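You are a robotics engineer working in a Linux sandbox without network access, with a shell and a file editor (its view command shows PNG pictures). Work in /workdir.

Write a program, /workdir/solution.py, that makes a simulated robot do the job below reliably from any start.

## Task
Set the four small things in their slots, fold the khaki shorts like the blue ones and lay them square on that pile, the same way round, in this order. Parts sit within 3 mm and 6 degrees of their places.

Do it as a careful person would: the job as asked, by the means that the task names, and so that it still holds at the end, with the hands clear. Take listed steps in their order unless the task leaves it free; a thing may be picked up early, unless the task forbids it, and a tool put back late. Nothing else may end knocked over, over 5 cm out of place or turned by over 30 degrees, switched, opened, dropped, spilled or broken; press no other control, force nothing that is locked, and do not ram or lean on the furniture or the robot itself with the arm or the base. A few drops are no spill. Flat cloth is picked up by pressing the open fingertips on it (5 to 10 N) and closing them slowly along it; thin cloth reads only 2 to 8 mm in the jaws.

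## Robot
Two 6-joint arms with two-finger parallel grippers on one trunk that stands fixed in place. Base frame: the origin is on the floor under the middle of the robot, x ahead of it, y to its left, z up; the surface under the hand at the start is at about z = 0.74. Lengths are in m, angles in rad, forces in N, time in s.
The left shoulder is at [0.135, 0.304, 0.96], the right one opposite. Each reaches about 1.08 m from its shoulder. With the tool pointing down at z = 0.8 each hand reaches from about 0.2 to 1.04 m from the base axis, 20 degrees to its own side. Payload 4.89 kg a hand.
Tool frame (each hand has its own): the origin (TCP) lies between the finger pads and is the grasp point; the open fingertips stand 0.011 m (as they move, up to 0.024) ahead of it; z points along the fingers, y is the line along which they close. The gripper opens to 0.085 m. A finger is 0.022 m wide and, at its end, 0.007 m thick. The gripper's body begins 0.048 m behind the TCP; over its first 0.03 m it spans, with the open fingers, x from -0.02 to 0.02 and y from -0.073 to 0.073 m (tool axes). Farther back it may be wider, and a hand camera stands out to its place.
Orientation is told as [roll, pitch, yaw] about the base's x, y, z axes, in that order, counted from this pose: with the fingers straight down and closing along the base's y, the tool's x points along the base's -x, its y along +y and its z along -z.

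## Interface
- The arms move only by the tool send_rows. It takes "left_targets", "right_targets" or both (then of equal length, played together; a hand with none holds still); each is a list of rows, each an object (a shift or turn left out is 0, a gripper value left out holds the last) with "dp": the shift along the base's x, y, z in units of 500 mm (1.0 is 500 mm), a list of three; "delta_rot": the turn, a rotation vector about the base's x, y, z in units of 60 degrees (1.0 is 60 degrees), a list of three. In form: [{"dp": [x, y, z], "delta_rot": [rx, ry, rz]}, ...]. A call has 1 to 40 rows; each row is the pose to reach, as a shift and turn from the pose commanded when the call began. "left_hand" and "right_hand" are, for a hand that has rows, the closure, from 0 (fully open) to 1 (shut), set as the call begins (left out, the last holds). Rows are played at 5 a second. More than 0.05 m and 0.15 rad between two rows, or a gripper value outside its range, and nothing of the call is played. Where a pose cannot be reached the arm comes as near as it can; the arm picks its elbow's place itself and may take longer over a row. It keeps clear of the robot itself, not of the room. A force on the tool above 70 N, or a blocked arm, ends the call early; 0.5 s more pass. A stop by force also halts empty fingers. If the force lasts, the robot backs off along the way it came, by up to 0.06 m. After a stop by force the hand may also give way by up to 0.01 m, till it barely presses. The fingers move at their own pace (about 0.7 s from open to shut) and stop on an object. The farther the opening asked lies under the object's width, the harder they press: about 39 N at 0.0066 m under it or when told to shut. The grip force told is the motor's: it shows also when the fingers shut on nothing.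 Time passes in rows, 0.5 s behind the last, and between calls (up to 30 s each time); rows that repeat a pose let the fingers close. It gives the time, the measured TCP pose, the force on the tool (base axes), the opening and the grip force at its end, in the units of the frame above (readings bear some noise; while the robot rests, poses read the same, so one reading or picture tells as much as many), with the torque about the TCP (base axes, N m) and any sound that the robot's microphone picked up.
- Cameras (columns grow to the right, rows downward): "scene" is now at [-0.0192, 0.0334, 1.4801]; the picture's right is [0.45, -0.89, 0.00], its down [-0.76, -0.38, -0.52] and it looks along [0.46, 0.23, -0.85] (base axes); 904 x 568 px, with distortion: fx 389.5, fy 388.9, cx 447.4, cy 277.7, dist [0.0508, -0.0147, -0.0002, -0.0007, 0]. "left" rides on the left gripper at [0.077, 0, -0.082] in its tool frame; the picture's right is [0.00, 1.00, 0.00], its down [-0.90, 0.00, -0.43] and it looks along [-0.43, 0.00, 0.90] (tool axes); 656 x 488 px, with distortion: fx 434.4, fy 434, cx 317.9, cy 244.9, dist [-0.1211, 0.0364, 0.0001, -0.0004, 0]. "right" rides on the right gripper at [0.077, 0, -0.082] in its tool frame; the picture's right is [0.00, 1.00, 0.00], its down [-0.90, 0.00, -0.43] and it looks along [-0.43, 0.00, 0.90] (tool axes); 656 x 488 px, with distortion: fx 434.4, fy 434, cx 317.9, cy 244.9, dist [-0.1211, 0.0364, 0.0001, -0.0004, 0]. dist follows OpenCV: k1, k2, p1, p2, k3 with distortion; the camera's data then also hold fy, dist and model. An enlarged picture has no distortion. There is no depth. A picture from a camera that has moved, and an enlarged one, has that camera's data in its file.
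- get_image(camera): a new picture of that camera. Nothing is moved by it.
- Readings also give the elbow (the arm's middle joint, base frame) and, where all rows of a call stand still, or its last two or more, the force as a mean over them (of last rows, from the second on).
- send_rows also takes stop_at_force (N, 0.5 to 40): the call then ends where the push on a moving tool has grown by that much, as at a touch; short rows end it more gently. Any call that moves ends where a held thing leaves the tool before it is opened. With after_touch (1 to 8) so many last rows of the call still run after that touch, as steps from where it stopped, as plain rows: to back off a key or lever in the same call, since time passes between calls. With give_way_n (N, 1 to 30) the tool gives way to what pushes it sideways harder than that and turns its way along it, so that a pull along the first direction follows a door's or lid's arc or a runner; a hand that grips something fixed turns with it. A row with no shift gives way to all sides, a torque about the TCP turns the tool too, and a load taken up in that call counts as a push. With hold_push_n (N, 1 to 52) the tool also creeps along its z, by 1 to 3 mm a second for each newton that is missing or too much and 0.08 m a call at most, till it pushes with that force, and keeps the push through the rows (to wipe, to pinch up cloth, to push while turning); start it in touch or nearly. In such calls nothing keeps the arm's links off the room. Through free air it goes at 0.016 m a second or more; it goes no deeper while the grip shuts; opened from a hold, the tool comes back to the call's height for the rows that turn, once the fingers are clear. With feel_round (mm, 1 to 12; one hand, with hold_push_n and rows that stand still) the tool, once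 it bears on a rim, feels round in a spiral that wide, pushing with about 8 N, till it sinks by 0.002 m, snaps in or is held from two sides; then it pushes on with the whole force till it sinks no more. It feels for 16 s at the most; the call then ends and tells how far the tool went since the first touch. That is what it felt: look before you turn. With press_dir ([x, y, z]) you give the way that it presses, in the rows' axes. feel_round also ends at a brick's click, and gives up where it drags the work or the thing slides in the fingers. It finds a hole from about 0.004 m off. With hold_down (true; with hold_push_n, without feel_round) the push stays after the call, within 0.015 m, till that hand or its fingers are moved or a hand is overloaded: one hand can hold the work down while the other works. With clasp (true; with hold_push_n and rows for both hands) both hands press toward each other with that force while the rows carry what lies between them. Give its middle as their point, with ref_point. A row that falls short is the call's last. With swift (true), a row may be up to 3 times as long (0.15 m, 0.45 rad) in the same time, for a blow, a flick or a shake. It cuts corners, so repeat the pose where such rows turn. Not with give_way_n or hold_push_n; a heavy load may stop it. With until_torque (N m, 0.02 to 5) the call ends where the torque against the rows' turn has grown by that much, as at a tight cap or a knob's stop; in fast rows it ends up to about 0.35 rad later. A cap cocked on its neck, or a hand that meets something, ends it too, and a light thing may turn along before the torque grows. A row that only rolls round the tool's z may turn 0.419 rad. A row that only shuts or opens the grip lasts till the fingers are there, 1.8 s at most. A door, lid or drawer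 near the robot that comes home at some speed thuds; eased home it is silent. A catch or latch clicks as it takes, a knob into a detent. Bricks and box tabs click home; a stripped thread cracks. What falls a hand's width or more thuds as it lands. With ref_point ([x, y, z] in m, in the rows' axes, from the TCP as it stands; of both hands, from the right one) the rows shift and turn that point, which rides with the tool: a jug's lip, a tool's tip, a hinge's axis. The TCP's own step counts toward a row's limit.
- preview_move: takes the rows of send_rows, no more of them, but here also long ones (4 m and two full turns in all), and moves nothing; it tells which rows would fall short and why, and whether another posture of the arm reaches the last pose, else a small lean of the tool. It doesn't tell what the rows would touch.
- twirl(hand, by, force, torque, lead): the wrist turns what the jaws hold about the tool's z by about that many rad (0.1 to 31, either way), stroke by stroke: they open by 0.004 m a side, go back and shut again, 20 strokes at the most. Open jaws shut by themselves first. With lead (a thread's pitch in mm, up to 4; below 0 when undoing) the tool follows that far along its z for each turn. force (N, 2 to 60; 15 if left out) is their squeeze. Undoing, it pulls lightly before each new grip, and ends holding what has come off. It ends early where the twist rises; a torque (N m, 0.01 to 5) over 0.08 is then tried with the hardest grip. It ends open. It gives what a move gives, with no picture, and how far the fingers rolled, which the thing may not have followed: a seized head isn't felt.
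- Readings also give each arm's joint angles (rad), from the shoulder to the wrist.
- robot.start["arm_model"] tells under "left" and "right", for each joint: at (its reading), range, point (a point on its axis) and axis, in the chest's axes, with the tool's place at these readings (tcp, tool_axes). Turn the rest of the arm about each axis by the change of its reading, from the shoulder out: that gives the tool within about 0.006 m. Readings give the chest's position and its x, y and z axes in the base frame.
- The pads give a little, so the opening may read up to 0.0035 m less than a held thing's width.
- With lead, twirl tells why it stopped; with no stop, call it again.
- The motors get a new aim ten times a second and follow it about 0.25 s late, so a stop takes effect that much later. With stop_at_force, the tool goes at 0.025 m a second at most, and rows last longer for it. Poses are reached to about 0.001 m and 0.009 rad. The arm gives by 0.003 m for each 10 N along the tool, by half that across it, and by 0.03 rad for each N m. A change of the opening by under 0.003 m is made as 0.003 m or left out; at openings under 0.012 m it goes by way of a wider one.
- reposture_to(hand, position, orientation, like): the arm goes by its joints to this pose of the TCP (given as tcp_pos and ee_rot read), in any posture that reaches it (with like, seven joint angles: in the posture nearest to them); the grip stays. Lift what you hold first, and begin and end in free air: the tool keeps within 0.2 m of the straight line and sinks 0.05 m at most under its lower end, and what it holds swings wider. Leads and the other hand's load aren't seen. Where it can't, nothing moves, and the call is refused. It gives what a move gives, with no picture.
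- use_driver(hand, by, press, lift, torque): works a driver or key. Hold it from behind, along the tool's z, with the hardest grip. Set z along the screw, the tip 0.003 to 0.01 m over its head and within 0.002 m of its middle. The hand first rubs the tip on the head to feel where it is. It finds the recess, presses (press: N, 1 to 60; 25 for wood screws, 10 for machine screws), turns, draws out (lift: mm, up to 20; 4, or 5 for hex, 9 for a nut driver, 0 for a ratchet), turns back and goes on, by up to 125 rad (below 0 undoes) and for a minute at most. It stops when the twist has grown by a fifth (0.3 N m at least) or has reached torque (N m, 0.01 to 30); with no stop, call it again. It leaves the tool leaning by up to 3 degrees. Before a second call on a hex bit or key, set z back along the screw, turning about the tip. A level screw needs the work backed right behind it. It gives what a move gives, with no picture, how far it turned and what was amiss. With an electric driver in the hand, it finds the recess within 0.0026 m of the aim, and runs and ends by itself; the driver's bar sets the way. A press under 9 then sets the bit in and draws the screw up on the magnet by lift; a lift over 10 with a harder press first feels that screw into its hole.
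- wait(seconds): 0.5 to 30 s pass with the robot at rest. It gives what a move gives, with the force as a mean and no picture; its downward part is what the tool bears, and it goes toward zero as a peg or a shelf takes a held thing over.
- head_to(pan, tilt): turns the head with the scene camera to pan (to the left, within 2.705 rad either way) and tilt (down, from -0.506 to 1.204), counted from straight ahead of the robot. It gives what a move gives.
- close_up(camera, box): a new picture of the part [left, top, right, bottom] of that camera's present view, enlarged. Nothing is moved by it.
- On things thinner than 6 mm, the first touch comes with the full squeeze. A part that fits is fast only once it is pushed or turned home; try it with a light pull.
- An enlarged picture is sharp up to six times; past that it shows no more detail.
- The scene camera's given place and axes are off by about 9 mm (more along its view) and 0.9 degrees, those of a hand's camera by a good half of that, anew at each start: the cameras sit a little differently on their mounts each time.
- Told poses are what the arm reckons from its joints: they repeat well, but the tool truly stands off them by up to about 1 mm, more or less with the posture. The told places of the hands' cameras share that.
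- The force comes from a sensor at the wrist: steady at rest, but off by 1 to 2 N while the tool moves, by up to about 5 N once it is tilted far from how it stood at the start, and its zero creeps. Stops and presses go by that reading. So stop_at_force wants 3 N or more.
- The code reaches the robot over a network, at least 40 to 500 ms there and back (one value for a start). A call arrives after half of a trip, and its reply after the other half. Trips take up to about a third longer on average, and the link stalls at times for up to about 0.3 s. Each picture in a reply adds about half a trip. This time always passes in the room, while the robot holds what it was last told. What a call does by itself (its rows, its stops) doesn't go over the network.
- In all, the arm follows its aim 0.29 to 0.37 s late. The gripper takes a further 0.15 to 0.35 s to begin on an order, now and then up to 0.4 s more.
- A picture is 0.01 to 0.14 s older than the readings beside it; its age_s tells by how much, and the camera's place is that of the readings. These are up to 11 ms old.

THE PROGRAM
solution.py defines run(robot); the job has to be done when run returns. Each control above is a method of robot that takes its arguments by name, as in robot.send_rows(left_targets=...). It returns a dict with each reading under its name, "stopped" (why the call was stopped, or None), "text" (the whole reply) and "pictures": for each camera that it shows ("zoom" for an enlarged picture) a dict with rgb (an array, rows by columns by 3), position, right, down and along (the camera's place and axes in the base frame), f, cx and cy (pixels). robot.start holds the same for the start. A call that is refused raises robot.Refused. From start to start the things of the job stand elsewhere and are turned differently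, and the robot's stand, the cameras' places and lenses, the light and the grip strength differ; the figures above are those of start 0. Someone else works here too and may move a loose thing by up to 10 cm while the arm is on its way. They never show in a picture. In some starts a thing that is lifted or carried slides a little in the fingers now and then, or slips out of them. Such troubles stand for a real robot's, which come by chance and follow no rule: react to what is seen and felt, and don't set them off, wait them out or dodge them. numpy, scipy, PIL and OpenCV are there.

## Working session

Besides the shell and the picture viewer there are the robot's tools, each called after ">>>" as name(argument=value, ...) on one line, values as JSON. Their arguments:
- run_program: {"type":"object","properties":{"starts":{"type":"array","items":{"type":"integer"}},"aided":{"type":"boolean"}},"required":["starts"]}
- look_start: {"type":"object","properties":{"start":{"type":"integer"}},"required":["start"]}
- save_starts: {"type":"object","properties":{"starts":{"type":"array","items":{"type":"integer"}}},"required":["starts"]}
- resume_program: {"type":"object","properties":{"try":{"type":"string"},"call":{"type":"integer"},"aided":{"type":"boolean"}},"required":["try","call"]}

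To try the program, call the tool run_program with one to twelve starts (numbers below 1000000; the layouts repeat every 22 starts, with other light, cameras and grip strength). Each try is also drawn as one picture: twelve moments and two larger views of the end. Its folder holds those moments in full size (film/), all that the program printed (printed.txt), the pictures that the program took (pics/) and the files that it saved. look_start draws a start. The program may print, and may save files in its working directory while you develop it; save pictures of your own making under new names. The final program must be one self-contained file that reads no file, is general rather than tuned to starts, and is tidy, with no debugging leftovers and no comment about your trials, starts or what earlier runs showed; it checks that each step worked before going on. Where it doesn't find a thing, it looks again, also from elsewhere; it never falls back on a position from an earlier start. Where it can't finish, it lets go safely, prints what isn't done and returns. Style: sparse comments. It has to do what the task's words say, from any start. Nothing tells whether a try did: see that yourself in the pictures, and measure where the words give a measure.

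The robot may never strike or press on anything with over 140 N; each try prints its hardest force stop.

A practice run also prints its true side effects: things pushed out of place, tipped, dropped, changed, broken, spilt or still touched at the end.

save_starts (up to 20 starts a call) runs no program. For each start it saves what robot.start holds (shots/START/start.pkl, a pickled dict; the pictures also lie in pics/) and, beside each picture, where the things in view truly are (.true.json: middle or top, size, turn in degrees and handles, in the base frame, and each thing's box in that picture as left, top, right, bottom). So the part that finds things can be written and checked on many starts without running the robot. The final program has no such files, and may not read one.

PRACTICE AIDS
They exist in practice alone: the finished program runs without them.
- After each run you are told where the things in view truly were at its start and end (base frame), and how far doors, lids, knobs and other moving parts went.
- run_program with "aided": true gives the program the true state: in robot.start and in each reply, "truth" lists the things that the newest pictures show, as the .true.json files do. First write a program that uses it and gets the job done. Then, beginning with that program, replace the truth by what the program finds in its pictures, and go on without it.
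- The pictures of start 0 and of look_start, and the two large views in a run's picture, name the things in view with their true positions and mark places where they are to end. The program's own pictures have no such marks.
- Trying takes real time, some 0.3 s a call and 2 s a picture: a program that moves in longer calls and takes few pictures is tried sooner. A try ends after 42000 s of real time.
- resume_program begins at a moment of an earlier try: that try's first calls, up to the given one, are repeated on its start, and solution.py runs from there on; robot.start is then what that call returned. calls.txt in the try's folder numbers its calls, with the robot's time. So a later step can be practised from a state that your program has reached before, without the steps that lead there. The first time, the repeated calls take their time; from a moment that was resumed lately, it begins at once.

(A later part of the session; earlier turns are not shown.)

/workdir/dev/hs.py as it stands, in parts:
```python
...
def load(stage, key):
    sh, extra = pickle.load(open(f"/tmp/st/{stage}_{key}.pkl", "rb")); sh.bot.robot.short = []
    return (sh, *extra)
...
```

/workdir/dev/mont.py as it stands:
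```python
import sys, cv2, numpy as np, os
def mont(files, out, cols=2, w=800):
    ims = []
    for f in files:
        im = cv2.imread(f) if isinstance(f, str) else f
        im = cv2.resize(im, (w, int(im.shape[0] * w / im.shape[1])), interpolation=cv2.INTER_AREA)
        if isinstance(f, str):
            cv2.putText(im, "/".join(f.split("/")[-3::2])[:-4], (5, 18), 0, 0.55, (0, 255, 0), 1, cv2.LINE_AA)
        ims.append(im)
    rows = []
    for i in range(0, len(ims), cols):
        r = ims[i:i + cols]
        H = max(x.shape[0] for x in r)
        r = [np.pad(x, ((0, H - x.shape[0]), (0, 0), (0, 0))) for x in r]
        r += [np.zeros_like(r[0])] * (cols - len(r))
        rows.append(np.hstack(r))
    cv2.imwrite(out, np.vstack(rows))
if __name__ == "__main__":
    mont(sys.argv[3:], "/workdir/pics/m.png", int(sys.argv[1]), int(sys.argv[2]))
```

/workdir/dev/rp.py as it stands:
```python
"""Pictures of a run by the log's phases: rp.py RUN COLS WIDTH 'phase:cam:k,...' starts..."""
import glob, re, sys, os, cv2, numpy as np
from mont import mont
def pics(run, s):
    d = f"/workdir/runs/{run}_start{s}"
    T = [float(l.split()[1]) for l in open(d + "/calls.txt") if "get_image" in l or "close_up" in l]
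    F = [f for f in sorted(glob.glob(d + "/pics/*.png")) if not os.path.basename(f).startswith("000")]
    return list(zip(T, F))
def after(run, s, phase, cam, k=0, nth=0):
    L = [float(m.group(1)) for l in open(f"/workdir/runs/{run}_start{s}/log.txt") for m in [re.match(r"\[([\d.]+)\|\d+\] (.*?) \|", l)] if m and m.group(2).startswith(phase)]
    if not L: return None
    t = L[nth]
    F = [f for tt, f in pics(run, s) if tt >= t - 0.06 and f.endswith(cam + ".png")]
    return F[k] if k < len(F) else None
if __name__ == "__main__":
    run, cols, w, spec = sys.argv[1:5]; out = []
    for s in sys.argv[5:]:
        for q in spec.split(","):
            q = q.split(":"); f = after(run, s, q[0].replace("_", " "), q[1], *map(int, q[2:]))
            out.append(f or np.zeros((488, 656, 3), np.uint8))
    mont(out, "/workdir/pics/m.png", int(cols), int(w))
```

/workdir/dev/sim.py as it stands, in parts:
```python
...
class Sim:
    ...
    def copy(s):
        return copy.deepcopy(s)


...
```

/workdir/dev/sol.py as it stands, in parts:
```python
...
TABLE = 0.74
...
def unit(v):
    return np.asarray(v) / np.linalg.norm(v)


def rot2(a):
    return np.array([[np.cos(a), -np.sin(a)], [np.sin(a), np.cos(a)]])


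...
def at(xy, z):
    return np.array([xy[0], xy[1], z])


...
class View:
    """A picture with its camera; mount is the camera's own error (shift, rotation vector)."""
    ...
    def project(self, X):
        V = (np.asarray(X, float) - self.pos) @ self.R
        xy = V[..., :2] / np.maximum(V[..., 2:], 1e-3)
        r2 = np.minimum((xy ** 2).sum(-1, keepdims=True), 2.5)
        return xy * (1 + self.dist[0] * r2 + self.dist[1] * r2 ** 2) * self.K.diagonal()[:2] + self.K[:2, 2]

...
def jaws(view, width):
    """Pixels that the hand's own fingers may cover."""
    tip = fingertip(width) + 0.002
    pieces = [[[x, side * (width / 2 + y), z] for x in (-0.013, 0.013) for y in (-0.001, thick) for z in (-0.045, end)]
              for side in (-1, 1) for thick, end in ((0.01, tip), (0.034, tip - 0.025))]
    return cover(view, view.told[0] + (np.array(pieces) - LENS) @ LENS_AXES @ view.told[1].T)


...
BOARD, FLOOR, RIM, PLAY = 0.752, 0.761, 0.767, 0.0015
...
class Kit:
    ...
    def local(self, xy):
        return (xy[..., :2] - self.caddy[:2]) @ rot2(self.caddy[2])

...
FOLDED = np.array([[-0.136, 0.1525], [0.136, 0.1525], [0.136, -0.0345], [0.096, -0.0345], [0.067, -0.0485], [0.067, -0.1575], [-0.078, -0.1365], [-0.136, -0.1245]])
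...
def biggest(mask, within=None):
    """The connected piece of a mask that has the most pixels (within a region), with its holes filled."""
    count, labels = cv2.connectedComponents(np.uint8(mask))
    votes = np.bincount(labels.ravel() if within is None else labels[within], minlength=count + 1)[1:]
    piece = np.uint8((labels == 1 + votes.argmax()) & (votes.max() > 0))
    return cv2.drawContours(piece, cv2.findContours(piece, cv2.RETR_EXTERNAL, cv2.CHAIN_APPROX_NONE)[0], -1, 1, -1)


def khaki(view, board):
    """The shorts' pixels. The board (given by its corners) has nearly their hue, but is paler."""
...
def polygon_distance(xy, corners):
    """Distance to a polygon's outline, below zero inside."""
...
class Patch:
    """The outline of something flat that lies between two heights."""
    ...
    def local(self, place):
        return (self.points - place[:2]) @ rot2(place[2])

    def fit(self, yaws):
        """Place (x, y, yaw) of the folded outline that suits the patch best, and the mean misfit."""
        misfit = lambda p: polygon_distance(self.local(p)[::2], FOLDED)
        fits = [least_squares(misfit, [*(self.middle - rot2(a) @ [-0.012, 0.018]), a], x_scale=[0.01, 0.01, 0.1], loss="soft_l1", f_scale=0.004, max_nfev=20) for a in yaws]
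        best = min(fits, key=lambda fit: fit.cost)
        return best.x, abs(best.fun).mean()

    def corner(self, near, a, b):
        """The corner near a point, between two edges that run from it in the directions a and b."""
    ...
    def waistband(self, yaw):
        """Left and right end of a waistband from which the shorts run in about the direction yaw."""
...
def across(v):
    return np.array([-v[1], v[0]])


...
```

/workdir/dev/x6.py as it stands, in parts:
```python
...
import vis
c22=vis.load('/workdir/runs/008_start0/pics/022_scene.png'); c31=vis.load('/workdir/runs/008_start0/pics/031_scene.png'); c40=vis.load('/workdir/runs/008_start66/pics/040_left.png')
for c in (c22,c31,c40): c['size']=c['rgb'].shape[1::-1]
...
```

```bash
cd /workdir; cat dev/exp10.py; cat runs/009_start110/log.txt | cut -c1-220 | head -80
```

```text
import os
from lib import *
import lib
TABLE = 0.74
# start: F16 inset, F16 v, W pinch variants, site, K pinch, lift (0 = full hang)
VAR = {66: (.02, .035, "agb", "free", "along", .10), 88: (.03, .035, "bag", "free", "across", .10), 110: (.02, .02, "gab", "free", "along", .07), 132: (.03, .05, "abg", "strip", "along", 0),
       6: (.03, .035, "gab", "free", "along", .13), 17: (.02, .05, "agb", "strip", "across", 0), 14: (.02, .035, "agb", "strip", "along", 0), 9: (.025, .02, "bga", "free", "across", .07), 7: (.025, .035, "agb", "free", "along", .10),
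       5: (.02, .035, "agb", "strip", "along", 0), 12: (.03, .035, "gab", "strip", "along", 0), 15: (.025, .035, "agb", "strip", "across", 0)}
HD = 2.31


def half_width(v):
    return np.interp(v, [0, 0.04, 0.10, 0.16, 0.22, 0.27, 0.33, 0.475], [0.187, 0.187, 0.216, 0.243, 0.264, 0.277, 0.289, 0.31])


def see(b, *cams):
    t = None
    for cam in cams:
        b.pic(cam); t = cloth_truth(b) or t
    if t is None:
        b.pic("scene"); t = cloth_truth(b)
    say("   cloth", cams, {k: t[k] for k in t if k != "name"})
    return np.array(t["own_corners"]), t


def level(h, p, roll=0.0, tilt=1.57):
    return (np.array(p, float), aim(-SG[h] * 0.7, tilt, SG[h] * roll))


def view(h, p, height=0.5):
    """Pose from which the hand camera looks at p from above."""
    az = radial(h, p); r = np.linalg.norm(np.asarray(p)[:2] - BASE[h])
    lean = np.clip((r - 0.55) / height * 0.8, 0, 0.7)
    R = aim(az, lean - 0.44)
    d = np.array([np.cos(az) * np.sin(lean), np.sin(az) * np.sin(lean), -np.cos(lean)])
    return np.array([p[0], p[1], TABLE]) - height * d - R @ [0.077, 0, -0.082], R


def take(b, h, bite=0.025):
    for k in range(4):
        C, t = see(b, "scene"); c = C[C[:, 2].argmin()]
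        R = level(h, c)[1]
        b.go(h, c + [0, 0, bite] - 0.12 * R[:, 2], R, grip=0, **FAST)
        C, t = see(b, h, "scene"); C2, t = see(b, h); i = C2[:, 2].argmin(); c = (C[i] + C2[i]) / 2
        p = c + [0, 0, bite] + 0.003 * R[:, 2]
        b.go(h, p, rows=3)
        b.go(h, p + [0, 0, 0.0005], grip=1, rows=4); log(b, "took", i)
        if b.width(h) > 0.01:
            b.go(h); log(b, "settled")
        if b.width(h) > 0.001:
            return i
    raise RuntimeError("no tip")


def swap(b, A, B):
    pa, pb = b.pos[A].copy(), b.pos[B].copy()
    d0 = np.linalg.norm(pa - pb); d = min(0.42, 0.9 * d0)
    m0, m1 = (pa + pb) / 2, np.array([0.58, 0.0, 1.70 - d / 2])
    Ra, Rb0, Rb1 = b.rot[A], b.rot[B], level(B, pb, 1.57)[1]
    P = {A: [], B: []}; n = 14
    for k in range(1, n + 1):
        s = k / n
        v = (d0 + (d - d0) * min(1, 2 * s)) / 2 * np.array([0, SG[A] * np.sin(2.9 * s), np.cos(2.9 * s)]) + (1 - s) * ((pa - pb) / 2 - [0, 0, d0 / 2])
        m = m0 + (m1 - m0) * s
        P[A].append((m + v, blend(Ra, level(A, pa, 0, 0.9)[1], s))); P[B].append((m - v, blend(Rb0, Rb1, s)))
    b.play(P); log(b, "swapped")
    R = b.rot[A]
    b.via(A, [(None, None, 4), (b.pos[A] - 0.14 * R[:, 2] + [0, 0.05 * SG[A], 0], None, 4), level(A, [0.54, 0.22 * SG[A], 1.06]) + (5,)], grip=0, **FAST); log(b, "released")


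def spread(b, A, B, L, mid):
    """B above, A below."""
    pa, pb = b.pos[A].copy(), b.pos[B].copy(); L0 = np.linalg.norm(pa - pb)
    m0 = (pa + pb) / 2; Q0 = dict(b.rot); P = {A: [], B: []}; n = 14
    for k in range(1, n + 1):
        s = k / n
        v = (L0 + (L - L0) * min(1, 3 * s) - 0.03 * np.sin(np.pi * s)) / 2 * np.array([0, SG[A] * np.sin(1.57 * s), -np.cos(1.57 * s)]) + (1 - s) * ((pa - pb) / 2 - [0, 0, -L0 / 2])
        m = m0 + (np.array(mid) - m0) * s
        for h, sg in ((A, 1), (B, -1)):
            P[h].append((m + sg * v, blend(Q0[h], aim(0, 0.6, SG[h] * 1.57), s)))
    b.play(P); log(b, "spread", L0)


def pinch(b, G, w, press=7):
    """G: hand -> (xy, surface z, R)."""
    g = 1 - w / 0.085
    b.move({h: ([*p, z + 0.065], R) for h, (p, z, R) in G.items()}, grip={h: g for h in G}, **FAST)
    b.move({h: ([*p, z + 0.04], R) for h, (p, z, R) in G.items()})
    for h, (p, z, R) in G.items():
        b.go(h, [*p, z + 0.005], stop_at_force=4); log(b, "touch", h)
        b.pic(h)
        b.go(h, grip=1, hold=3, hold_push_n=press, press_dir=[0, 0, -1]); log(b, "pinch", h)
        b.pic(h)


def let_go(b, *hands, back=0.08):
    b.play({h: b.line(h, [(b.pos[h] + [0, 0, 0.001], None, 4), (b.pos[h] - back * b.rot[h][:, 2], None, 3)]) for h in hands}, {h: 0.5 for h in hands})


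def together(b, ways, step=0.04, turn=0.14):
    P = {h: [] for h in HANDS}
    for w in ways:
        last = {h: P[h][-1] if P[h] else None for h in HANDS}
        n = max(len(b.line(h, [w[h]], step, turn, frm=last[h])) for h in HANDS)
        for h in HANDS:
            P[h] += b.line(h, [(*w[h][:2], n)], step, turn, frm=last[h])
    b.play(P)


def lay(b, edge, yc, L, dx=0, dy=0):
    x0 = max(0.36, edge)
    pose = lambda h, x, z, t, dy=L / 2: ([x, yc + SG[h] * dy, z], leaned(h, [x, yc + SG[h] * dy, z], aim(0.5 * t * (h == "right"), t, SG[h] * 1.57 + 0.5 * t * (h == "right"))))
    b.move({h: pose(h, x0, 1.21, 0.4) for h in HANDS}, rows=14); log(b, "lay start")
    C, t = see(b, "scene")
    z = TABLE + np.clip(1.21 - C[:, 2].min(), 0.37, 0.46)
    far = edge + 0.64
    while not reaches("right", *pose("right", far, 1.0, 1.0)): far -= 0.01
    ways = [(x0 + 0.04, z + 0.01, 0.4), (x0 + 0.17, z - 0.05, 0.6), (far, 1.01 if far < edge + 0.45 else 0.94, 1.0), (far - 0.02, 0.82, 0.8, L / 2 - 0.03)]
    P = {h: [] for h in HANDS}; last = {h: None for h in HANDS}
    for w in ways:
        n = max(len(b.line(h, [pose(h, *w)], 0.04, frm=last[h])) for h in HANDS)
        for h in HANDS:
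            P[h] += b.line(h, [pose(h, *w) + (n,)], 0.04, frm=last[h]); last[h] = P[h][-1]
    b.play(P); log(b, "laid")
    b.play({h: b.line(h, [(b.pos[h] + [0, 0, 0.001], None, 4), (b.pos[h] + [0, 0.04 * SG[h], 0.12], None, 3)]) for h in HANDS}, {h: 0.3 for h in HANDS})
    b.move({"left": view("left", [far - 0.27, yc]), "right": ([0.45, -0.05, 1.05], aim(0.9, 1.0))}, grip={h: 0 for h in HANDS}, **FAST); log(b, "clear")


def waist(C):
    W = C[2:, :2]; a, z = W[np.argsort(-W[:, 1])]
    u = unit(z - a)
    return a, z, u, np.array([-u[1], u[0]])


def fold(b, inc, inset, vg):
    C, t = see(b, "scene", "left")
    a, z, u, v = waist(C); c = (a + z) / 2; yaw = np.arctan2(v[1], v[0])
    say("waistband", np.linalg.norm(z - a), yaw)
    r = np.linalg.norm(z - a) / 2 + half_width(vg) - 0.187 - inset; p = c - r * u + vg * v
    short = np.interp(vg, [0.018, 0.05], [0.005, 0.018])
    R = lambda t: leaned("left", [*p, 0.85], Rot.from_rotvec(np.r_[v, 0] * t).as_matrix() @ aim(yaw, 0))
    pinch(b, {"left": (p, TABLE, R(0))}, 0.04)
    b.via("left", [([*(c - (r - short * t / np.pi) * np.cos(t) * u + (vg + 0.85 * r * np.sin(t) * np.sin(inc)) * v), 0.769 + 0.75 * r * np.sin(t) * np.cos(inc) + 0.012 * t / np.pi], R(0.4 * t / np.pi), 2) for t in np.linspace(0, np.pi, 9)[1:]]); log(b, "folded")
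    b.pic("left")
    let_go(b, "left")
    b.go("left", *view("left", c + 0.12 * v + 0.1 * u, 0.42), grip=0, **FAST)
    return u, v


def lift_doubled(b, kinds, u, v):
    def lean(h, p, R):
        return {h: (p, TABLE, leaned(h, [*p, 0.81], R))}
    for k, kind in enumerate(kinds):
        C, t = see(b, "left", "scene")
        c = np.array(t["neck"][:2]); W = C[2:, :2]
        say("doubled: W offsets", np.round((W - c) @ np.c_[u, v], 3).tolist())
        u = unit(W.mean(0) - c); n = np.array([-u[1], u[0]]); v = n * np.sign(n @ v); yaw = np.arctan2(v[1], v[0])
        ev, eu = (W - c) @ v, (W - c) @ u
        b.go("left", *view("left", c - 0.12 * u + 0.05 * v, 0.42), **FAST)
        if kind == "a":
            G = lean("right", c + (eu.min() - 0.018) * u + (ev.min() + 0.015) * v, aim(yaw, 0.15, -1.57))
        if kind == "b":
            G = lean("right", c + (eu.min() - 0.018) * u + (ev.max() + 0.027) * v, aim(yaw, 0, -1.57))
        if kind == "g":
            G = lean("right", c + (eu.min() - 0.013) * u + (ev.mean() + 0.013) * v, aim(yaw + 0.7, 0.15, -1.57))
        pinch(b, G, 0.048, 8)
        p0 = b.pos["right"].copy()
        b.go("right", p0 + [0, 0, 0.05]); log(b, "lifted", kind)
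        C, t = see(b, "right", "left")
        if b.width("right") > 0.001 and C[2:, 2].min() > 0.775 or k == len(kinds) - 1:
            break
        b.go("right", p0 + [*(-0.005 * v), 0.008]); let_go(b, "right")
        b.move({"left": view("left", c + 0.12 * v + 0.1 * u, 0.42), "right": ([0.45, -0.05, 1.05], aim(0.9, 1.0))}, grip={h: 0 for h in HANDS}, **FAST)
    b.go("right", p0 + [*(0.004 * u), 0.012]); C, t = see(b, "left"); c = np.array(t["neck"][:2])
    pinch(b, lean("left", c + 0.016 * u + 0.015 * v, aim(yaw, 0.17, 1.57)), 0.048, 8)
    return np.linalg.norm((b.pos["left"] - b.pos["right"])[:2]), 0.7 * (kind == "g")


def s_lay(b, K, yaw, sep, skew):
    def pose(x, z, t=0.0, K=K, yaw=yaw):
        out = {}
        for h in HANDS:
            p = np.array([*(K + rot2(yaw) @ [x, -0.018 - sep * (h == "right")]), TABLE + z])
            out[h] = (p, leaned(h, p, aim(yaw, t) @ Rot.from_euler("z", SG[h] * 1.57 - skew * (h == "right")).as_matrix()))
        return out
    p = b.pos["left"][:2]; up = np.array([min(p[0] + 0.1, 0.66), min(p[1], 0.42)])
    together(b, [pose(0, 0.33, 0, 0.5 * (p + up), 0), pose(0, 0.53, 0, up, 0)]); log(b, "hang")
    see(b, "scene")
    b.note(b.r.head_to(pan=float(np.arctan2(K[1] - 0.1, K[0])), tilt=0.6))
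    b.move(pose(0.3, 0.51), rows=14, hold=4); log(b, "over site")
    see(b, "scene")
    together(b, [pose(x, z, t) for x, z, t in ((0.26, 0.465, 0), (0.165, 0.43, 0), (0.05, 0.375, 0), (-0.04, 0.315, -0.15), (-0.11, 0.26, -0.3))], 0.035); log(b, "legs")
    see(b, "scene")
    together(b, [pose(x, z, t) for x, z, t in ((0, 0.255, 0), (0.11, 0.21, 0), (0.195, 0.125, 0), (0.24, 0.045, 0))], 0.035); log(b, "waist")
    let_go(b, *HANDS)
    cen = K + rot2(yaw) @ [0.136, -0.15]
    b.move({"left": view("left", cen, 0.42), "right": ([0.3, -0.75, 1.1], aim(-0.6, 0))}, grip={h: 0 for h in HANDS}, **FAST); log(b, "pack", K, yaw)


def carry(b, K0, yaw0, pile, pyaw, kind, lift):
    C, t = see(b, "scene", "left")
    d = rot2(yaw0 + HD)[:, 0]; e = rot2(pyaw + HD)[:, 0]
    K = np.array(t["corners"])[:, :2]; K = K[np.argmax(K @ d)]
    say("K", K, "nominal", K0)
    if np.linalg.norm(K - K0) > 0.07: K = K0
    roll = -1.57 * (kind == "along"); inset = 0.02
    p = K - inset * d
    R = lambda p, tg, t: leaned("left", p, aim(np.arctan2(-tg[1], -tg[0]), t, roll))
    pinch(b, {"left": (p, TABLE, R([*p, 0.81], d, 0.2 * (kind == "along")))}, 0.06, 8)
    p0 = b.pos["left"].copy(); end = pile + rot2(pyaw) @ [-0.136, 0.1525] - (inset + 0.005) * e
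    def inside(p):
        while not reaches("left", p, aim(0, 0)):
            p = p - [*(0.004 * unit(p[:2] - BASE["left"])), 0]
        return p
    if lift:
        ell = 0.24; ax = p0[:2] - ell * d; B = np.array([ax, ax + 0.25 * d, end - (ell + 0.22) * e, end - ell * e]); path = []
        for t in np.linspace(0, 1, 25)[1:]:
            q = (1 - t) ** 3 * B[0] + 3 * (1 - t) ** 2 * t * B[1] + 3 * (1 - t) * t * t * B[2] + t ** 3 * B[3]
            tg = unit((1 - t) ** 2 * (B[1] - B[0]) + 2 * (1 - t) * t * (B[2] - B[1]) + t * t * (B[3] - B[2]))
            p = np.array([*(q + ell * tg), np.interp(t, [0, 0.15, 0.7, 1], [0.775, 0.772 + lift, 0.772 + lift, 0.812])])
            path.append((p, R(p, tg, 0.6)))
        parts = [path[:10], path[10:17], path[17:]]
    else:
        at = lambda a, h: inside(np.array([*(end - a * e), 0.772 + h]))
        p = inside(p0 + [*(-0.05 * d), 0.42])
        b.go("left", p, R(p, d, 0.2), step=0.035); log(b, "pack up"); see(b, "scene")
        b.go("left", at(0.6, 0.42), R(at(0.6, 0.42), e, 0.2), rows=14, hold=4); see(b, "scene")
        path = [(at(a, h), R(at(a, h), e, t)) for a, h, t in ((0.53, 0.33, 0.2), (0.45, 0.255, 0.3), (0.37, 0.2, 0.4), (0.26, 0.14, 0.5), (0.15, 0.1, 0.6), (0.07, 0.07, 0.6), (0, 0.04, 0.6))]
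        parts = [path[:4], path[4:]]
    b.note(b.r.head_to(pan=0.8, tilt=0.7))
    for part in parts:
        b.via("left", part, 0.035, 0.14); log(b, "drag"); see(b, "left", "scene")
    let_go(b, "left")
    b.go("left", *view("left", pile, 0.42), grip=0, **FAST); log(b, "end")
    see(b, "scene", "left")
    p = np.array([max(0.62, pile[0] - 0.1), pile[1] - 0.3]); d = pile - p
    b.go("left", [*p, 0.95], aim(np.arctan2(d[1], d[0]), 0.5), **FAST); b.pic("left")


def rest(b, start, bx, by, pile, pyaw):
    inset, vg, kinds, site, kkind, lift = VAR[start]
    lay(b, bx - 0.185, by + 0.39, 0.62)
    u, v = fold(b, 0.65, inset, vg)
    sep, skew = lift_doubled(b, kinds, u, v)
    K, yaw = (np.array([bx + 0.315, by + 0.375]), -0.785) if site == "free" else (np.array([max(0.5, bx - 0.16), by - 0.135]), 0.0)
    s_lay(b, K, yaw, np.clip(sep + 0.004, 0.14, 0.165), skew)
    carry(b, K, yaw, pile, pyaw, kkind, lift)


def run(robot):
    try:
        main(robot)
    except Exception:
        import traceback; say(traceback.format_exc()); print(traceback.format_exc()[-300:])


def main(robot):
    start = int(os.getcwd().split("start")[-1])
    lib.OUT[0] = open("log.txt", "w")
    b = Bot(robot)
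    c = np.array(cloth_truth(b)["centre"])
    bx, by, _ = [t for t in robot.start["truth"] if t["name"] == "small board"][0]["centre"]
    A = "left" if c[1] > by else "right"; B = OTHER[A]
    b.note(robot.head_to(pan=0.0, tilt=0.35))
    b.go("left", *view("left", [bx + 0.05, by + 0.86], 0.45), **FAST); b.pic("left")
    t = max((t for t in b.s["truth"] if t["name"].startswith("folded")), key=lambda t: t["centre"][2])
    pile, pyaw = np.array(t["centre"][:2]), np.radians(t["yaw"] + 90); say("pile", t)
    b.move({A: view(A, c, 0.4), B: level(B, [0.54, 0.22 * SG[B], 1.12])}, **FAST)
    C, t = see(b, A); c = np.array(t["centre"])
    R = ori(0)
    b.via(A, [([c[0], c[1] - 0.02 * SG[A], 0.92], R), ([c[0], c[1] - 0.02 * SG[A], 0.825], R, 3)], **FAST)
    b.go(A, b.pos[A] + [0, 0, 0.0005], grip=1, rows=4); log(b, "shut")
    b.via(A, [([c[0], c[1] - 0.03 * SG[A], 1.2], aim(0, 0.5), 7), level(A, [0.58, 0.0, 1.52], 0, 0.9) + (7,)], **FAST); log(b, "hang1")
    for k in range(5):
        held = take(b, B)
        if k and held < 2 and last < 2 or k == 4:
            break
        swap(b, A, B)
        A, B, last = B, A, held
    spread(b, B, A, 0.62, [0.52, 0.15, 1.3])
    see(b, "scene")
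    b.note(robot.head_to(pan=0.6, tilt=0.6))
    rest(b, start, bx, by, pile, pyaw)
pile {'name': 'folded work shorts', 'centre': [0.44, 0.884, 0.764], 'size': [0.317, 0.278, 0.016], 'yaw': -86.0, 'tilt': 0, 'foot_top_z': [0.756, 0.772]}
   cloth ('left',) {'centre': [0.359, 0.504, 0.775], 'corners': [[0.236, 0.557, 0.75], [0.314, 0.397, 0.75], [0.483, 0.53, 0.758], [0.405, 0.635, 0.752]], 'top_z': 0.868, 'own_corners': [[0.407, 0.49, 0.741], [0.4, 0.611
[10.5|227] shut | L [0.359, 0.484, 0.826] [0.0, -0.3, 0.5] 0.0093 R [0.54, -0.22, 1.12] [-1.1, 1.8, 4.4] 0.0851 
[14.0|376] hang1 | L [0.578, -0.001, 1.521] [0.6, 1.8, -0.9] 0.007 R [0.54, -0.22, 1.12] [-0.2, 1.6, 4.3] 0.0851 
   cloth ('scene',) {'centre': [0.6, -0.056, 1.371], 'corners': [[0.519, -0.151, 1.234], [0.628, -0.17, 1.369], [0.716, -0.021, 1.341], [0.566, 0.027, 1.459]], 'top_z': 1.547, 'own_corners': [[0.523, -0.135, 1.171], [0.7
   cloth ('right', 'scene') {'centre': [0.606, -0.021, 1.367], 'corners': [[0.506, 0.008, 1.156], [0.606, -0.118, 1.325], [0.727, -0.003, 1.352], [0.575, 0.064, 1.229]], 'top_z': 1.545, 'own_corners': [[0.516, -0.002, 1.
   cloth ('right',) {'centre': [0.604, -0.027, 1.368], 'corners': [[0.506, -0.003, 1.156], [0.595, -0.127, 1.329], [0.726, -0.012, 1.35], [0.579, 0.051, 1.225]], 'top_z': 1.546, 'own_corners': [[0.515, -0.013, 1.153], [0
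[25.6|786] took 0 | L [0.58, -0.0, 1.52] [1.0, 2.2, -1.5] 0.007 R [0.518, -0.006, 1.179] [-0.5, 1.7, 4.1] 0.0029 
[29.1|933] swapped | L [0.58, 0.038, 1.393] [0.3, 2.6, 0.0] 0.007 R [0.58, -0.038, 1.695] [0.0, 1.5, 2.2] 0.0032 
[33.5|1069] released | L [0.54, 0.22, 1.06] [1.2, 2.7, 2.1] 0.0848 R [0.581, -0.037, 1.695] [-0.2, 1.9, 1.5] 0.0032 
   cloth ('scene',) {'centre': [0.594, -0.018, 1.311], 'corners': [[0.461, -0.065, 1.514], [0.515, -0.115, 1.078], [0.691, 0.042, 1.275], [0.637, 0.08, 1.245]], 'top_z': 1.698, 'own_corners': [[0.599, -0.067, 1.69], [0.5
   cloth ('left', 'scene') {'centre': [0.59, -0.017, 1.312], 'corners': [[0.487, -0.09, 1.509], [0.656, -0.092, 1.062], [0.685, 0.058, 1.274], [0.489, -0.011, 1.057]], 'top_z': 1.698, 'own_corners': [[0.598, -0.067, 1.69
   cloth ('left',) {'centre': [0.589, -0.018, 1.311], 'corners': [[0.49, -0.016, 1.056], [0.472, -0.072, 1.076], [0.657, -0.093, 1.062], [0.678, 0.061, 1.27]], 'top_z': 1.698, 'own_corners': [[0.598, -0.067, 1.69], [0.55
[38.8|1227] took 1 | L [0.56, 0.01, 1.043] [0.3, 3.5, 2.0] 0.0 R [0.58, -0.038, 1.695] [-0.1, 1.6, 2.1] 0.0032 
   cloth ('scene',) {'centre': [0.586, -0.022, 1.312], 'corners': [[0.455, -0.043, 1.073], [0.599, -0.112, 1.079], [0.673, -0.061, 1.119], [0.635, 0.081, 1.258]], 'top_z': 1.698, 'own_corners': [[0.598, -0.067, 1.69], [0
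   cloth ('left', 'scene') {'centre': [0.586, -0.019, 1.311], 'corners': [[0.526, 0.016, 1.027], [0.478, -0.098, 1.074], [0.667, -0.075, 1.069], [0.659, 0.07, 1.269]], 'top_z': 1.698, 'own_corners': [[0.598, -0.067, 1.69
   cloth ('left',) {'centre': [0.585, -0.019, 1.311], 'corners': [[0.532, 0.015, 1.027], [0.469, -0.092, 1.075], [0.663, -0.083, 1.062], [0.653, 0.073, 1.269]], 'top_z': 1.698, 'own_corners': [[0.598, -0.067, 1.69], [0.5
[48.4|1456] took 1 | L [0.543, -0.004, 1.043] [1.2, 3.5, 1.8] 0.0019 R [0.58, -0.038, 1.695] [-0.8, 1.6, 1.8] 0.0032 
[51.9|1542] spread 0.6549047042398212 | L [0.52, 0.46, 1.299] [0.0, 0.0, -0.7] 0.0019 R [0.52, -0.16, 1.3] [0.4, 1.6, 0.7] 0.0032 
   cloth ('scene',) {'centre': [0.526, 0.14, 1.075], 'corners': [[0.511, -0.193, 1.301], [0.53, -0.183, 1.285], [0.561, 0.459, 1.252], [0.532, 0.474, 1.282]], 'top_z': 1.32, 'own_corners': [[0.511, -0.193, 1.301], [0.553
[56.9|1659] lay start | L [0.36, 0.73, 1.21] [1.1, -0.5, -1.2] 0.0019 R [0.359, 0.11, 1.209] [0.4, 1.4, -0.3] 0.0032 
   cloth ('scene',) {'centre': [0.354, 0.41, 0.984], 'corners': [[0.353, 0.076, 1.21], [0.361, 0.082, 1.201], [0.395, 0.729, 1.158], [0.368, 0.744, 1.191]], 'top_z': 1.231, 'own_corners': [[0.353, 0.076, 1.21], [0.388, 0
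[61.8|1777] laid | L [0.83, 0.7, 0.82] [0.3, 2.4, -0.3] 0.0019 R [0.83, 0.14, 0.82] [0.1, 0.4, 2.3] 0.0029 
[67.8|1874] clear | L [0.615, 0.42, 1.133] [-0.2, -1.1, -0.4] 0.0848 R [0.45, -0.05, 1.05] [0.1, 1.0, 1.6] 0.0851 
   cloth ('scene', 'left') {'centre': [0.746, 0.41, 0.748], 'corners': [[0.524, 0.585, 0.747], [0.557, 0.218, 0.761], [0.888, 0.123, 0.741], [0.893, 0.72, 0.745]], 'top_z': 0.795, 'own_corners': [[0.771, 0.111, 0.745], [
waistband 0.367484693558793 0.08992078903525275
[72.6|1922] touch left | L [0.546, 0.567, 0.766] [0.0, -0.1, 3.3] 0.04 R [0.45, -0.05, 1.05] [-0.1, 0.6, 1.8] 0.0851 stopped in row 1 (left hand): the force on the tool changed by as much
[79.0|2092] pinch left | L [0.547, 0.567, 0.767] [0.8, 0.4, 7.4] 0.007 R [0.45, -0.05, 1.05] [-0.1, 0.9, 2.2] 0.0851 
[83.0|2196] folded | L [0.574, 0.246, 0.778] [1.5, -0.4, 0.0] 0.0048 R [0.45, -0.05, 1.05] [0.4, 0.3, 1.8] 0.0851 
   cloth ('left', 'scene') {'centre': [0.726, 0.343, 0.751], 'corners': [[0.672, 0.577, 0.776], [0.552, 0.218, 0.758], [0.886, 0.128, 0.741], [0.893, 0.56, 0.743]], 'top_z': 0.795, 'own_corners': [[0.771, 0.112, 0.746], 
doubled: W offsets [[0.146, 0.005], [0.182, -0.001]]
[96.6|2362] touch right | L [0.609, 0.53, 1.051] [0.1, -0.2, 0.6] 0.0851 R [0.564, 0.269, 0.768] [0.8, 0.2, 2.0] 0.0483 stopped in row 1 (right hand): the force on the tool changed by as muc
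[100.4|2481] pinch right | L [0.609, 0.53, 1.051] [0.2, -0.4, 0.9] 0.0851 R [0.564, 0.27, 0.77] [2.6, 2.0, 7.0] 0.0035 
[101.6|2520] lifted g | L [0.609, 0.53, 1.051] [0.3, -0.4, 0.4] 0.0851 R [0.563, 0.269, 0.815] [1.5, -0.5, -1.6] 0.0032 
   cloth ('right', 'left') {'centre': [0.719, 0.338, 0.755], 'corners': [[0.664, 0.57, 0.775], [0.551, 0.236, 0.774], [0.884, 0.129, 0.741], [0.888, 0.549, 0.744]], 'top_z': 0.826, 'own_corners': [[0.771, 0.111, 0.745], 
   cloth ('left', 'scene') {'centre': [0.719, 0.338, 0.75], 'corners': [[0.664, 0.57, 0.775], [0.547, 0.221, 0.756], [0.884, 0.129, 0.741], [0.888, 0.549, 0.744]], 'top_z': 0.792, 'own_corners': [[0.771, 0.111, 0.745], [
doubled: W offsets [[0.141, 0.007], [0.166, 0.003]]
[114.5|2694] touch right | L [0.596, 0.521, 1.051] [0.0, -1.3, 0.0] 0.0851 R [0.557, 0.269, 0.766] [0.4, 0.0, 2.8] 0.0483 stopped in row 1 (right hand): the force on the tool changed by as muc
[117.3|2778] pinch right | L [0.596, 0.521, 1.051] [0.1, -1.3, 0.4] 0.0851 R [0.558, 0.269, 0.773] [3.1, 1.4, 8.3] 0.008 
[118.5|2817] lifted a | L [0.596, 0.521, 1.051] [-0.2, -1.4, 0.4] 0.0851 R [0.557, 0.269, 0.818] [1.7, 0.0, -0.6] 0.0067 
   cloth ('right', 'left') {'centre': [0.703, 0.331, 0.757], 'corners': [[0.653, 0.564, 0.775], [0.542, 0.227, 0.798], [0.869, 0.129, 0.741], [0.877, 0.533, 0.745]], 'top_z': 0.831, 'own_corners': [[0.757, 0.108, 0.745],
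   cloth ('left',) {'centre': [0.703, 0.331, 0.751], 'corners': [[0.653, 0.564, 0.775], [0.539, 0.225, 0.761], [0.87, 0.129, 0.741], [0.877, 0.533, 0.745]], 'top_z': 0.792, 'own_corners': [[0.757, 0.108, 0.745], [0.667, 
[123.4|2968] touch left | L [0.526, 0.363, 0.776] [0.8, 1.6, -0.7] 0.0483 R [0.557, 0.262, 0.778] [-0.2, -0.6, 1.6] 0.0067 stopped in row 1 (left hand): the force on the tool changed by as much
[127.2|3216] pinch left | L [0.527, 0.363, 0.771] [-0.1, 3.9, 9.3] 0.0019 R [0.557, 0.262, 0.778] [0.5, -2.5, 0.1] 0.0067 
[130.8|3376] hang | L [0.625, 0.339, 1.268] [1.4, -11.7, -1.3] 0.0019 R [0.624, 0.206, 1.263] [-0.7, 12.5, -1.5] 0.0067 
   cloth ('scene',) {'centre': [0.633, 0.241, 1.034], 'corners': [[0.562, 0.264, 0.802], [0.653, 0.11, 0.915], [0.715, 0.224, 0.836], [0.625, 0.356, 1.237]], 'top_z': 1.273, 'own_corners': [[0.672, 0.121, 0.759], [0.628,
[136.5|3539] over site | L [0.906, 0.18, 1.251] [-7.7, -6.9, -0.5] 0.0019 R [0.814, 0.08, 1.25] [8.3, 9.9, -0.8] 0.0067 
   cloth ('scene',) {'centre': [0.85, 0.106, 1.019], 'corners': [[0.766, 0.002, 0.901], [0.796, 0.003, 0.751], [0.932, 0.189, 1.228], [0.83, 0.18, 0.789]], 'top_z': 1.256, 'own_corners': [[0.785, -0.001, 0.745], [0.936, 
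[140.9|3673] legs | L [0.617, 0.47, 0.999] [-9.2, -11.7, -0.7] 0.0019 R [0.525, 0.369, 1.002] [10.6, 11.0, -0.9] 0.0064 
   cloth ('scene',) {'centre': [0.613, 0.317, 0.824], 'corners': [[0.48, 0.365, 0.972], [0.671, 0.052, 0.748], [0.812, 0.278, 0.742], [0.618, 0.489, 0.991]], 'top_z': 1.011, 'own_corners': [[0.671, 0.052, 0.748], [0.809,
[144.7|3822] waist | L [0.864, 0.221, 0.784] [-9.5, -11.1, -0.4] 0.0019 R [0.772, 0.124, 0.79] [10.0, 12.5, 1.2] 0.0067 
[153.5|3990] pack [0.71  0.405] -0.785 | L [0.662, 0.218, 1.052] [0.0, -1.4, -0.6] 0.0851 R [0.3, -0.751, 1.101] [0.5, -0.2, 0.7] 0.0851 
   cloth ('scene', 'left') {'centre': [0.711, 0.228, 0.755], 'corners': [[0.525, 0.187, 0.751], [0.672, 0.045, 0.747], [0.902, 0.231, 0.755], [0.691, 0.38, 0.764]], 'top_z': 0.784, 'own_corners': [[0.672, 0.045, 0.747], 
K [0.691 0.38 ] nominal [0.71  0.405]
[158.4|4054] touch left | L [0.691, 0.36, 0.767] [0.3, -0.4, 3.1] 0.0605 R [0.3, -0.75, 1.101] [1.0, -0.1, 0.1] 0.0851 stopped in row 1 (left hand): the force on the tool changed by as much
[161.6|4179] pinch left | L [0.691, 0.36, 0.772] [1.6, -0.5, 9.3] 0.0061 R [0.3, -0.75, 1.101] [0.7, -0.4, -0.2] 0.0851 
[166.8|4359] drag | L [0.618, 0.689, 0.838] [1.1, -0.1, 0.2] 0.0048 R [0.3, -0.75, 1.101] [1.1, 0.2, -0.1] 0.0851 
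   cloth ('left', 'scene') {'centre': [0.646, 0.57, 0.764], 'corners': [[0.467, 0.513, 0.762], [0.618, 0.385, 0.748], [0.834, 0.589, 0.755], [0.623, 0.691, 0.839]], 'top_z': 0.839, 'own_corners': [[0.618, 0.385, 0.748], 
[169.1|4431] drag | L [0.502, 0.894, 0.838] [2.5, -0.1, 0.7] 0.0048 R [0.3, -0.75, 1.101] [0.5, -0.3, 0.2] 0.0851 
   cloth ('left', 'scene') {'centre': [0.569, 0.782, 0.772], 'corners': [[0.422, 0.674, 0.779], [0.597, 0.594, 0.748], [0.737, 0.866, 0.753], [0.506, 0.897, 0.838]], 'top_z': 0.838, 'own_corners': [[0.597, 0.594, 0.748],
[171.4|4490] drag | L [0.311, 1.009, 0.81] [2.3, -0.2, 0.3] 0.0048 R [0.3, -0.75, 1.101] [0.7, -0.3, 0.5] 0.0851 
   cloth ('left', 'scene') {'centre': [0.422, 0.922, 0.785], 'corners': [[0.313, 1.014, 0.81], [0.313, 0.772, 0.793], [0.514, 0.738, 0.782], [0.56, 1.052, 0.784]], 'top_z': 0.816, 'own_corners': [[0.514, 0.738, 0.782], [
[176.4|4543] end | L [0.442, 0.888, 1.051] [0.6, -0.4, 0.3] 0.0848 R [0.3, -0.751, 1.101] [0.7, 0.0, 0.0] 0.0851 
   cloth ('scene', 'left') {'centre': [0.423, 0.921, 0.785], 'corners': [[0.303, 1.011, 0.792], [0.31, 0.771, 0.785], [0.514, 0.738, 0.782], [0.56, 1.053, 0.783]], 'top_z': 0.814, 'own_corners': [[0.514, 0.738, 0.782], [
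```

```bash
cd /workdir
cat > dev/h3.py <<'E'
import sys, re, ast
from hs import *
from rp import after, pics
import vis
from mont import mont
BOARDS = {0: (.395,.03), 1: (.495,.03), 2: (.395,.13), 9: (.395,.13), 13: (.395,.13), 3: (.445,.18), 21: (.445,.18), 4: (.795,.13), 5: (.745,.08), 16: (.745,.08), 6: (.495,.08), 17: (.495,.08), 10: (.495,.13), 18: (.495,.13), 12: (.845,.08), 15: (.845,.08), 14: (.495,.23), **{k: (.445,.08) for k in (7,8,11,19,20)}}
def board(s):
    bx, by = BOARDS[s % 22]
    return np.array([[bx + .078 + x, by + y, z] for x in (-0.233, 0.077) for y in (-0.12, 0.12) for z in (TABLE, RIM + 0.01)])
def view(f, width=.085):
    v = View(vis.load(f))
    if not f.endswith("scene.png"): v.hidden = jaws(v, width)
    return v
def truth_after(run, s, phase, k=0):
    L = open(f"/workdir/runs/{run}_start{s}/log.txt").read().splitlines()
    i = next(i for i, l in enumerate(L) if re.match(r"\[[\d.]+\|\d+\] " + phase, l))
    l = [l for l in L[i:] if l.startswith("   cloth")][k]
    return ast.literal_eval(l[l.index("{"):])
def draw(v, m, pts=(), z=.745, poly=None):
    im = v.rgb[:, :, ::-1].copy()
    cv2.drawContours(im, cv2.findContours(np.uint8(m), cv2.RETR_LIST, cv2.CHAIN_APPROX_NONE)[0], -1, (0, 0, 255), 1)
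    for p, c in pts:
        if p is not None: cv2.circle(im, tuple(v.project(at(p, z)).round().astype(int).tolist()), 5, c, 2)
    if poly is not None: cv2.polylines(im, [v.project(np.c_[poly, np.full(len(poly), z)]).round().astype(np.int32)], True, (0, 255, 0), 1)
    return im
S = (66, 88, 110, 132, 6, 17, 14, 9, 7, 5, 12, 15)
if __name__ == "__main__":
    mode = sys.argv[1]; out = []
    for s in S:
        f = after("009", s, {"w": "clear", "d": "folded", "p": "pack", "e": "end"}[mode], "left", 1 if mode == "d" else 0)
        if f is None: continue
        v = view(f); m = biggest(khaki(v, board(s)))
        if mode == "w":
            p = Patch(v, m, .742, .745); t = truth_after("009", s, "clear"); W = np.array(t["own_corners"])[2:, :2]; W = W[np.argsort(-W[:, 1])]
            l, r, e = p.waistband(0)
            print(s, round(p.area, 3), round(e, 4), *[None if a is None else np.round(a - w, 3) for a, w in zip((l, r), W)], None if l is None or r is None else round(np.linalg.norm(l - r), 3), round(np.linalg.norm(W[0] - W[1]), 3))
            out.append(draw(v, m, [(l, (0, 255, 0)), (r, (0, 255, 0)), (W[0], (255, 0, 0)), (W[1], (255, 0, 0))]))
        if mode == "d":
            p = Patch(v, m, .743, .748); W = np.array(truth_after("009", s, "clear")["own_corners"])[2:, :2]; W = W[np.argsort(-W[:, 1])]
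            u = unit(W[1] - W[0]); vv = across(u); t = truth_after("009", s, "folded")
            E = [p.corner(W.mean(0), u, vv), p.corner(W[1], -u, vv)]
            T = np.array(t["own_corners"])[2:, :2]
            print(s, *[None if a is None else np.round((a - W.mean(0)) @ np.c_[u, vv], 3) for a in (*E, np.array(t["neck"][:2]), *T)])
            out.append(draw(v, m, [(E[0], (0, 255, 0)), (E[1], (0, 255, 0)), (T[0], (255, 0, 0)), (T[1], (255, 0, 0)), (t["neck"], (255, 0, 255))]))
        if mode in "pe":
            z = .744 if mode == "p" else .774
            p = Patch(v, m, z, z + .01)
            if p.area < .01: out.append(draw(v, m)); continue
            place, e = p.fit([-.785, 0] if mode == "p" else [0]); xy = p.local(place); o = polygon_distance(xy, FOLDED)
            print(s, place.round(3), round(e, 4), (np.ptp(xy, axis=0) - np.ptp(FOLDED, axis=0)).round(3), round(o.max(), 3), round(o.min(), 3), round(p.area, 3))
            out.append(draw(v, m, z=z + .005, poly=place[:2] + FOLDED @ rot2(place[2]).T))
    mont(out, "/workdir/pics/m.png", 4, 480)
E
cd dev; python3 h3.py w
```

```text
66 0.128 0.0026 [-0.001  0.006] [-0.    -0.008] 0.378 0.364
88 0.119 0.0038 [-0.    -0.005] [-0.004 -0.007] 0.374 0.371
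110 0.122 0.0036 [-0.008  0.003] [-0.003 -0.01 ] 0.382 0.367
132 0.109 0.0037 [ 0.004 -0.01 ] [ 0.005 -0.01 ] 0.366 0.366
6 0.125 0.0036 [ 0.009 -0.001] [ 0.001 -0.008] 0.372 0.365
17 0.128 0.0048 [0.001 0.01 ] [ 0.003 -0.007] 0.389 0.372
14 0.131 0.0073 [0.004 0.013] [-0.002 -0.004] 0.385 0.367
7 0.118 0.0031 [-0.001 -0.001] [ 0.001 -0.003] 0.367 0.364
5 0.094 0.0109 None [0.001 0.003] None 0.369
12 0.091 0.0137 [0.002 0.017] None None 0.37
15 0.098 0.0117 [0.001 0.011] None None 0.357
```

View /workdir/pics/m.png

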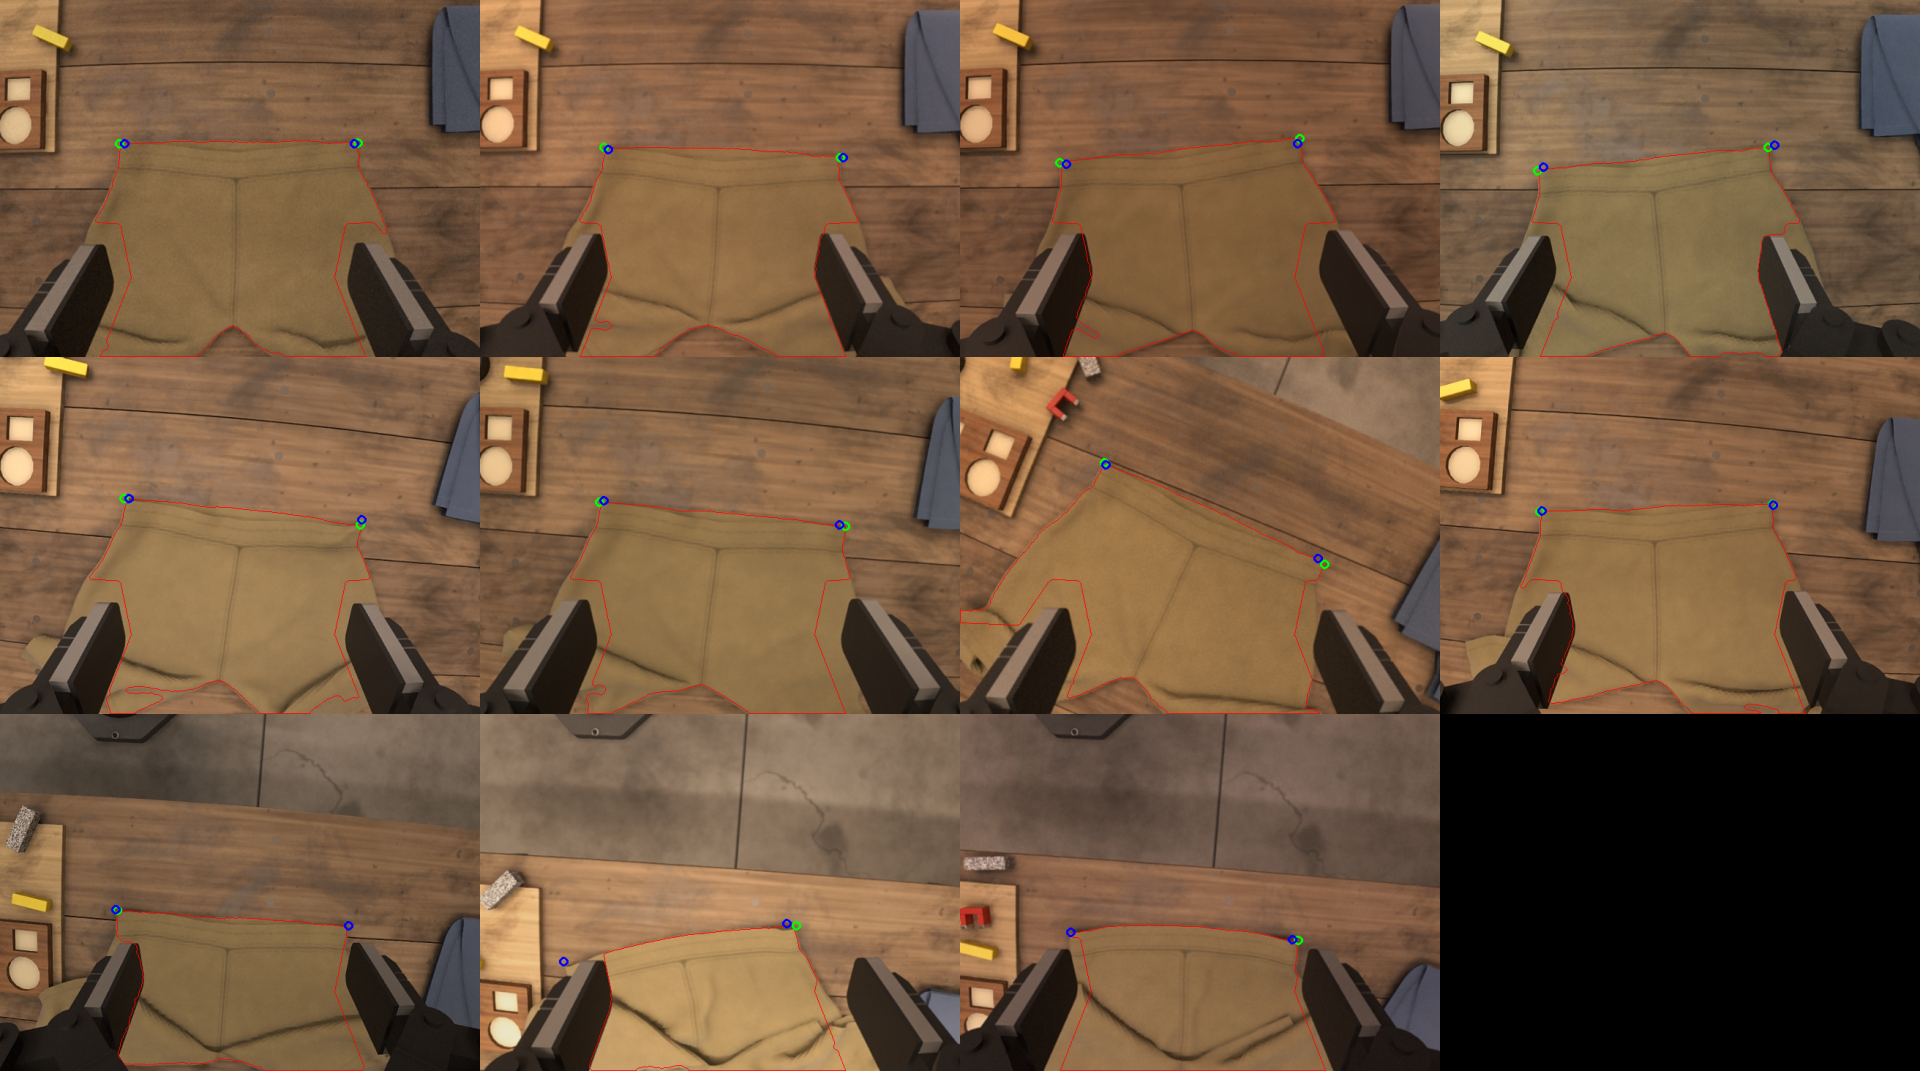

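```bash
cd /workdir/dev; python3 h3.py d
```

```text
66 [-0.008 -0.003] [ 0.186 -0.005] [-0.003  0.   ] [0.142 0.001] [ 0.179 -0.004]
88 [ 0.002 -0.005] [ 0.184 -0.005] [-0.001 -0.004] [ 0.122 -0.002] [ 0.176 -0.005]
110 [-0.004 -0.009] [ 0.186 -0.009] [ 0.002 -0.004] [0.148 0.001] [ 0.183 -0.005]
132 [0.008 0.   ] [0.19 0.  ] [ 0.001 -0.004] [0.125 0.003] [ 0.181 -0.004]
6 [-0.002  0.003] [ 0.181 -0.002] [-0.004  0.002] [ 0.133 -0.007] [ 0.176 -0.005]
17 [-0.006 -0.006] [ 0.183 -0.007] [-0.001 -0.003] [0.157 0.013] [ 0.178 -0.006]
14 [-0.005 -0.007] [ 0.184 -0.007] [ 0.002 -0.008] [ 0.148 -0.001] [ 0.182 -0.007]
7 [ 0.001 -0.   ] [ 0.182 -0.001] [-0.    -0.001] [0.129 0.   ] [ 0.179 -0.004]
5 [-0.002  0.007] [0.176 0.006] [-0.001  0.002] [0.142 0.003] [ 0.179 -0.001]
12 [-0.    -0.012] [ 0.193 -0.   ] [ 0.017 -0.013] [ 0.19  -0.003] [0.112 0.004]
15 [-0.029  0.016] [ 0.178 -0.002] [ 0.008 -0.009] [ 0.178 -0.001] [ 0.113 -0.   ]
```

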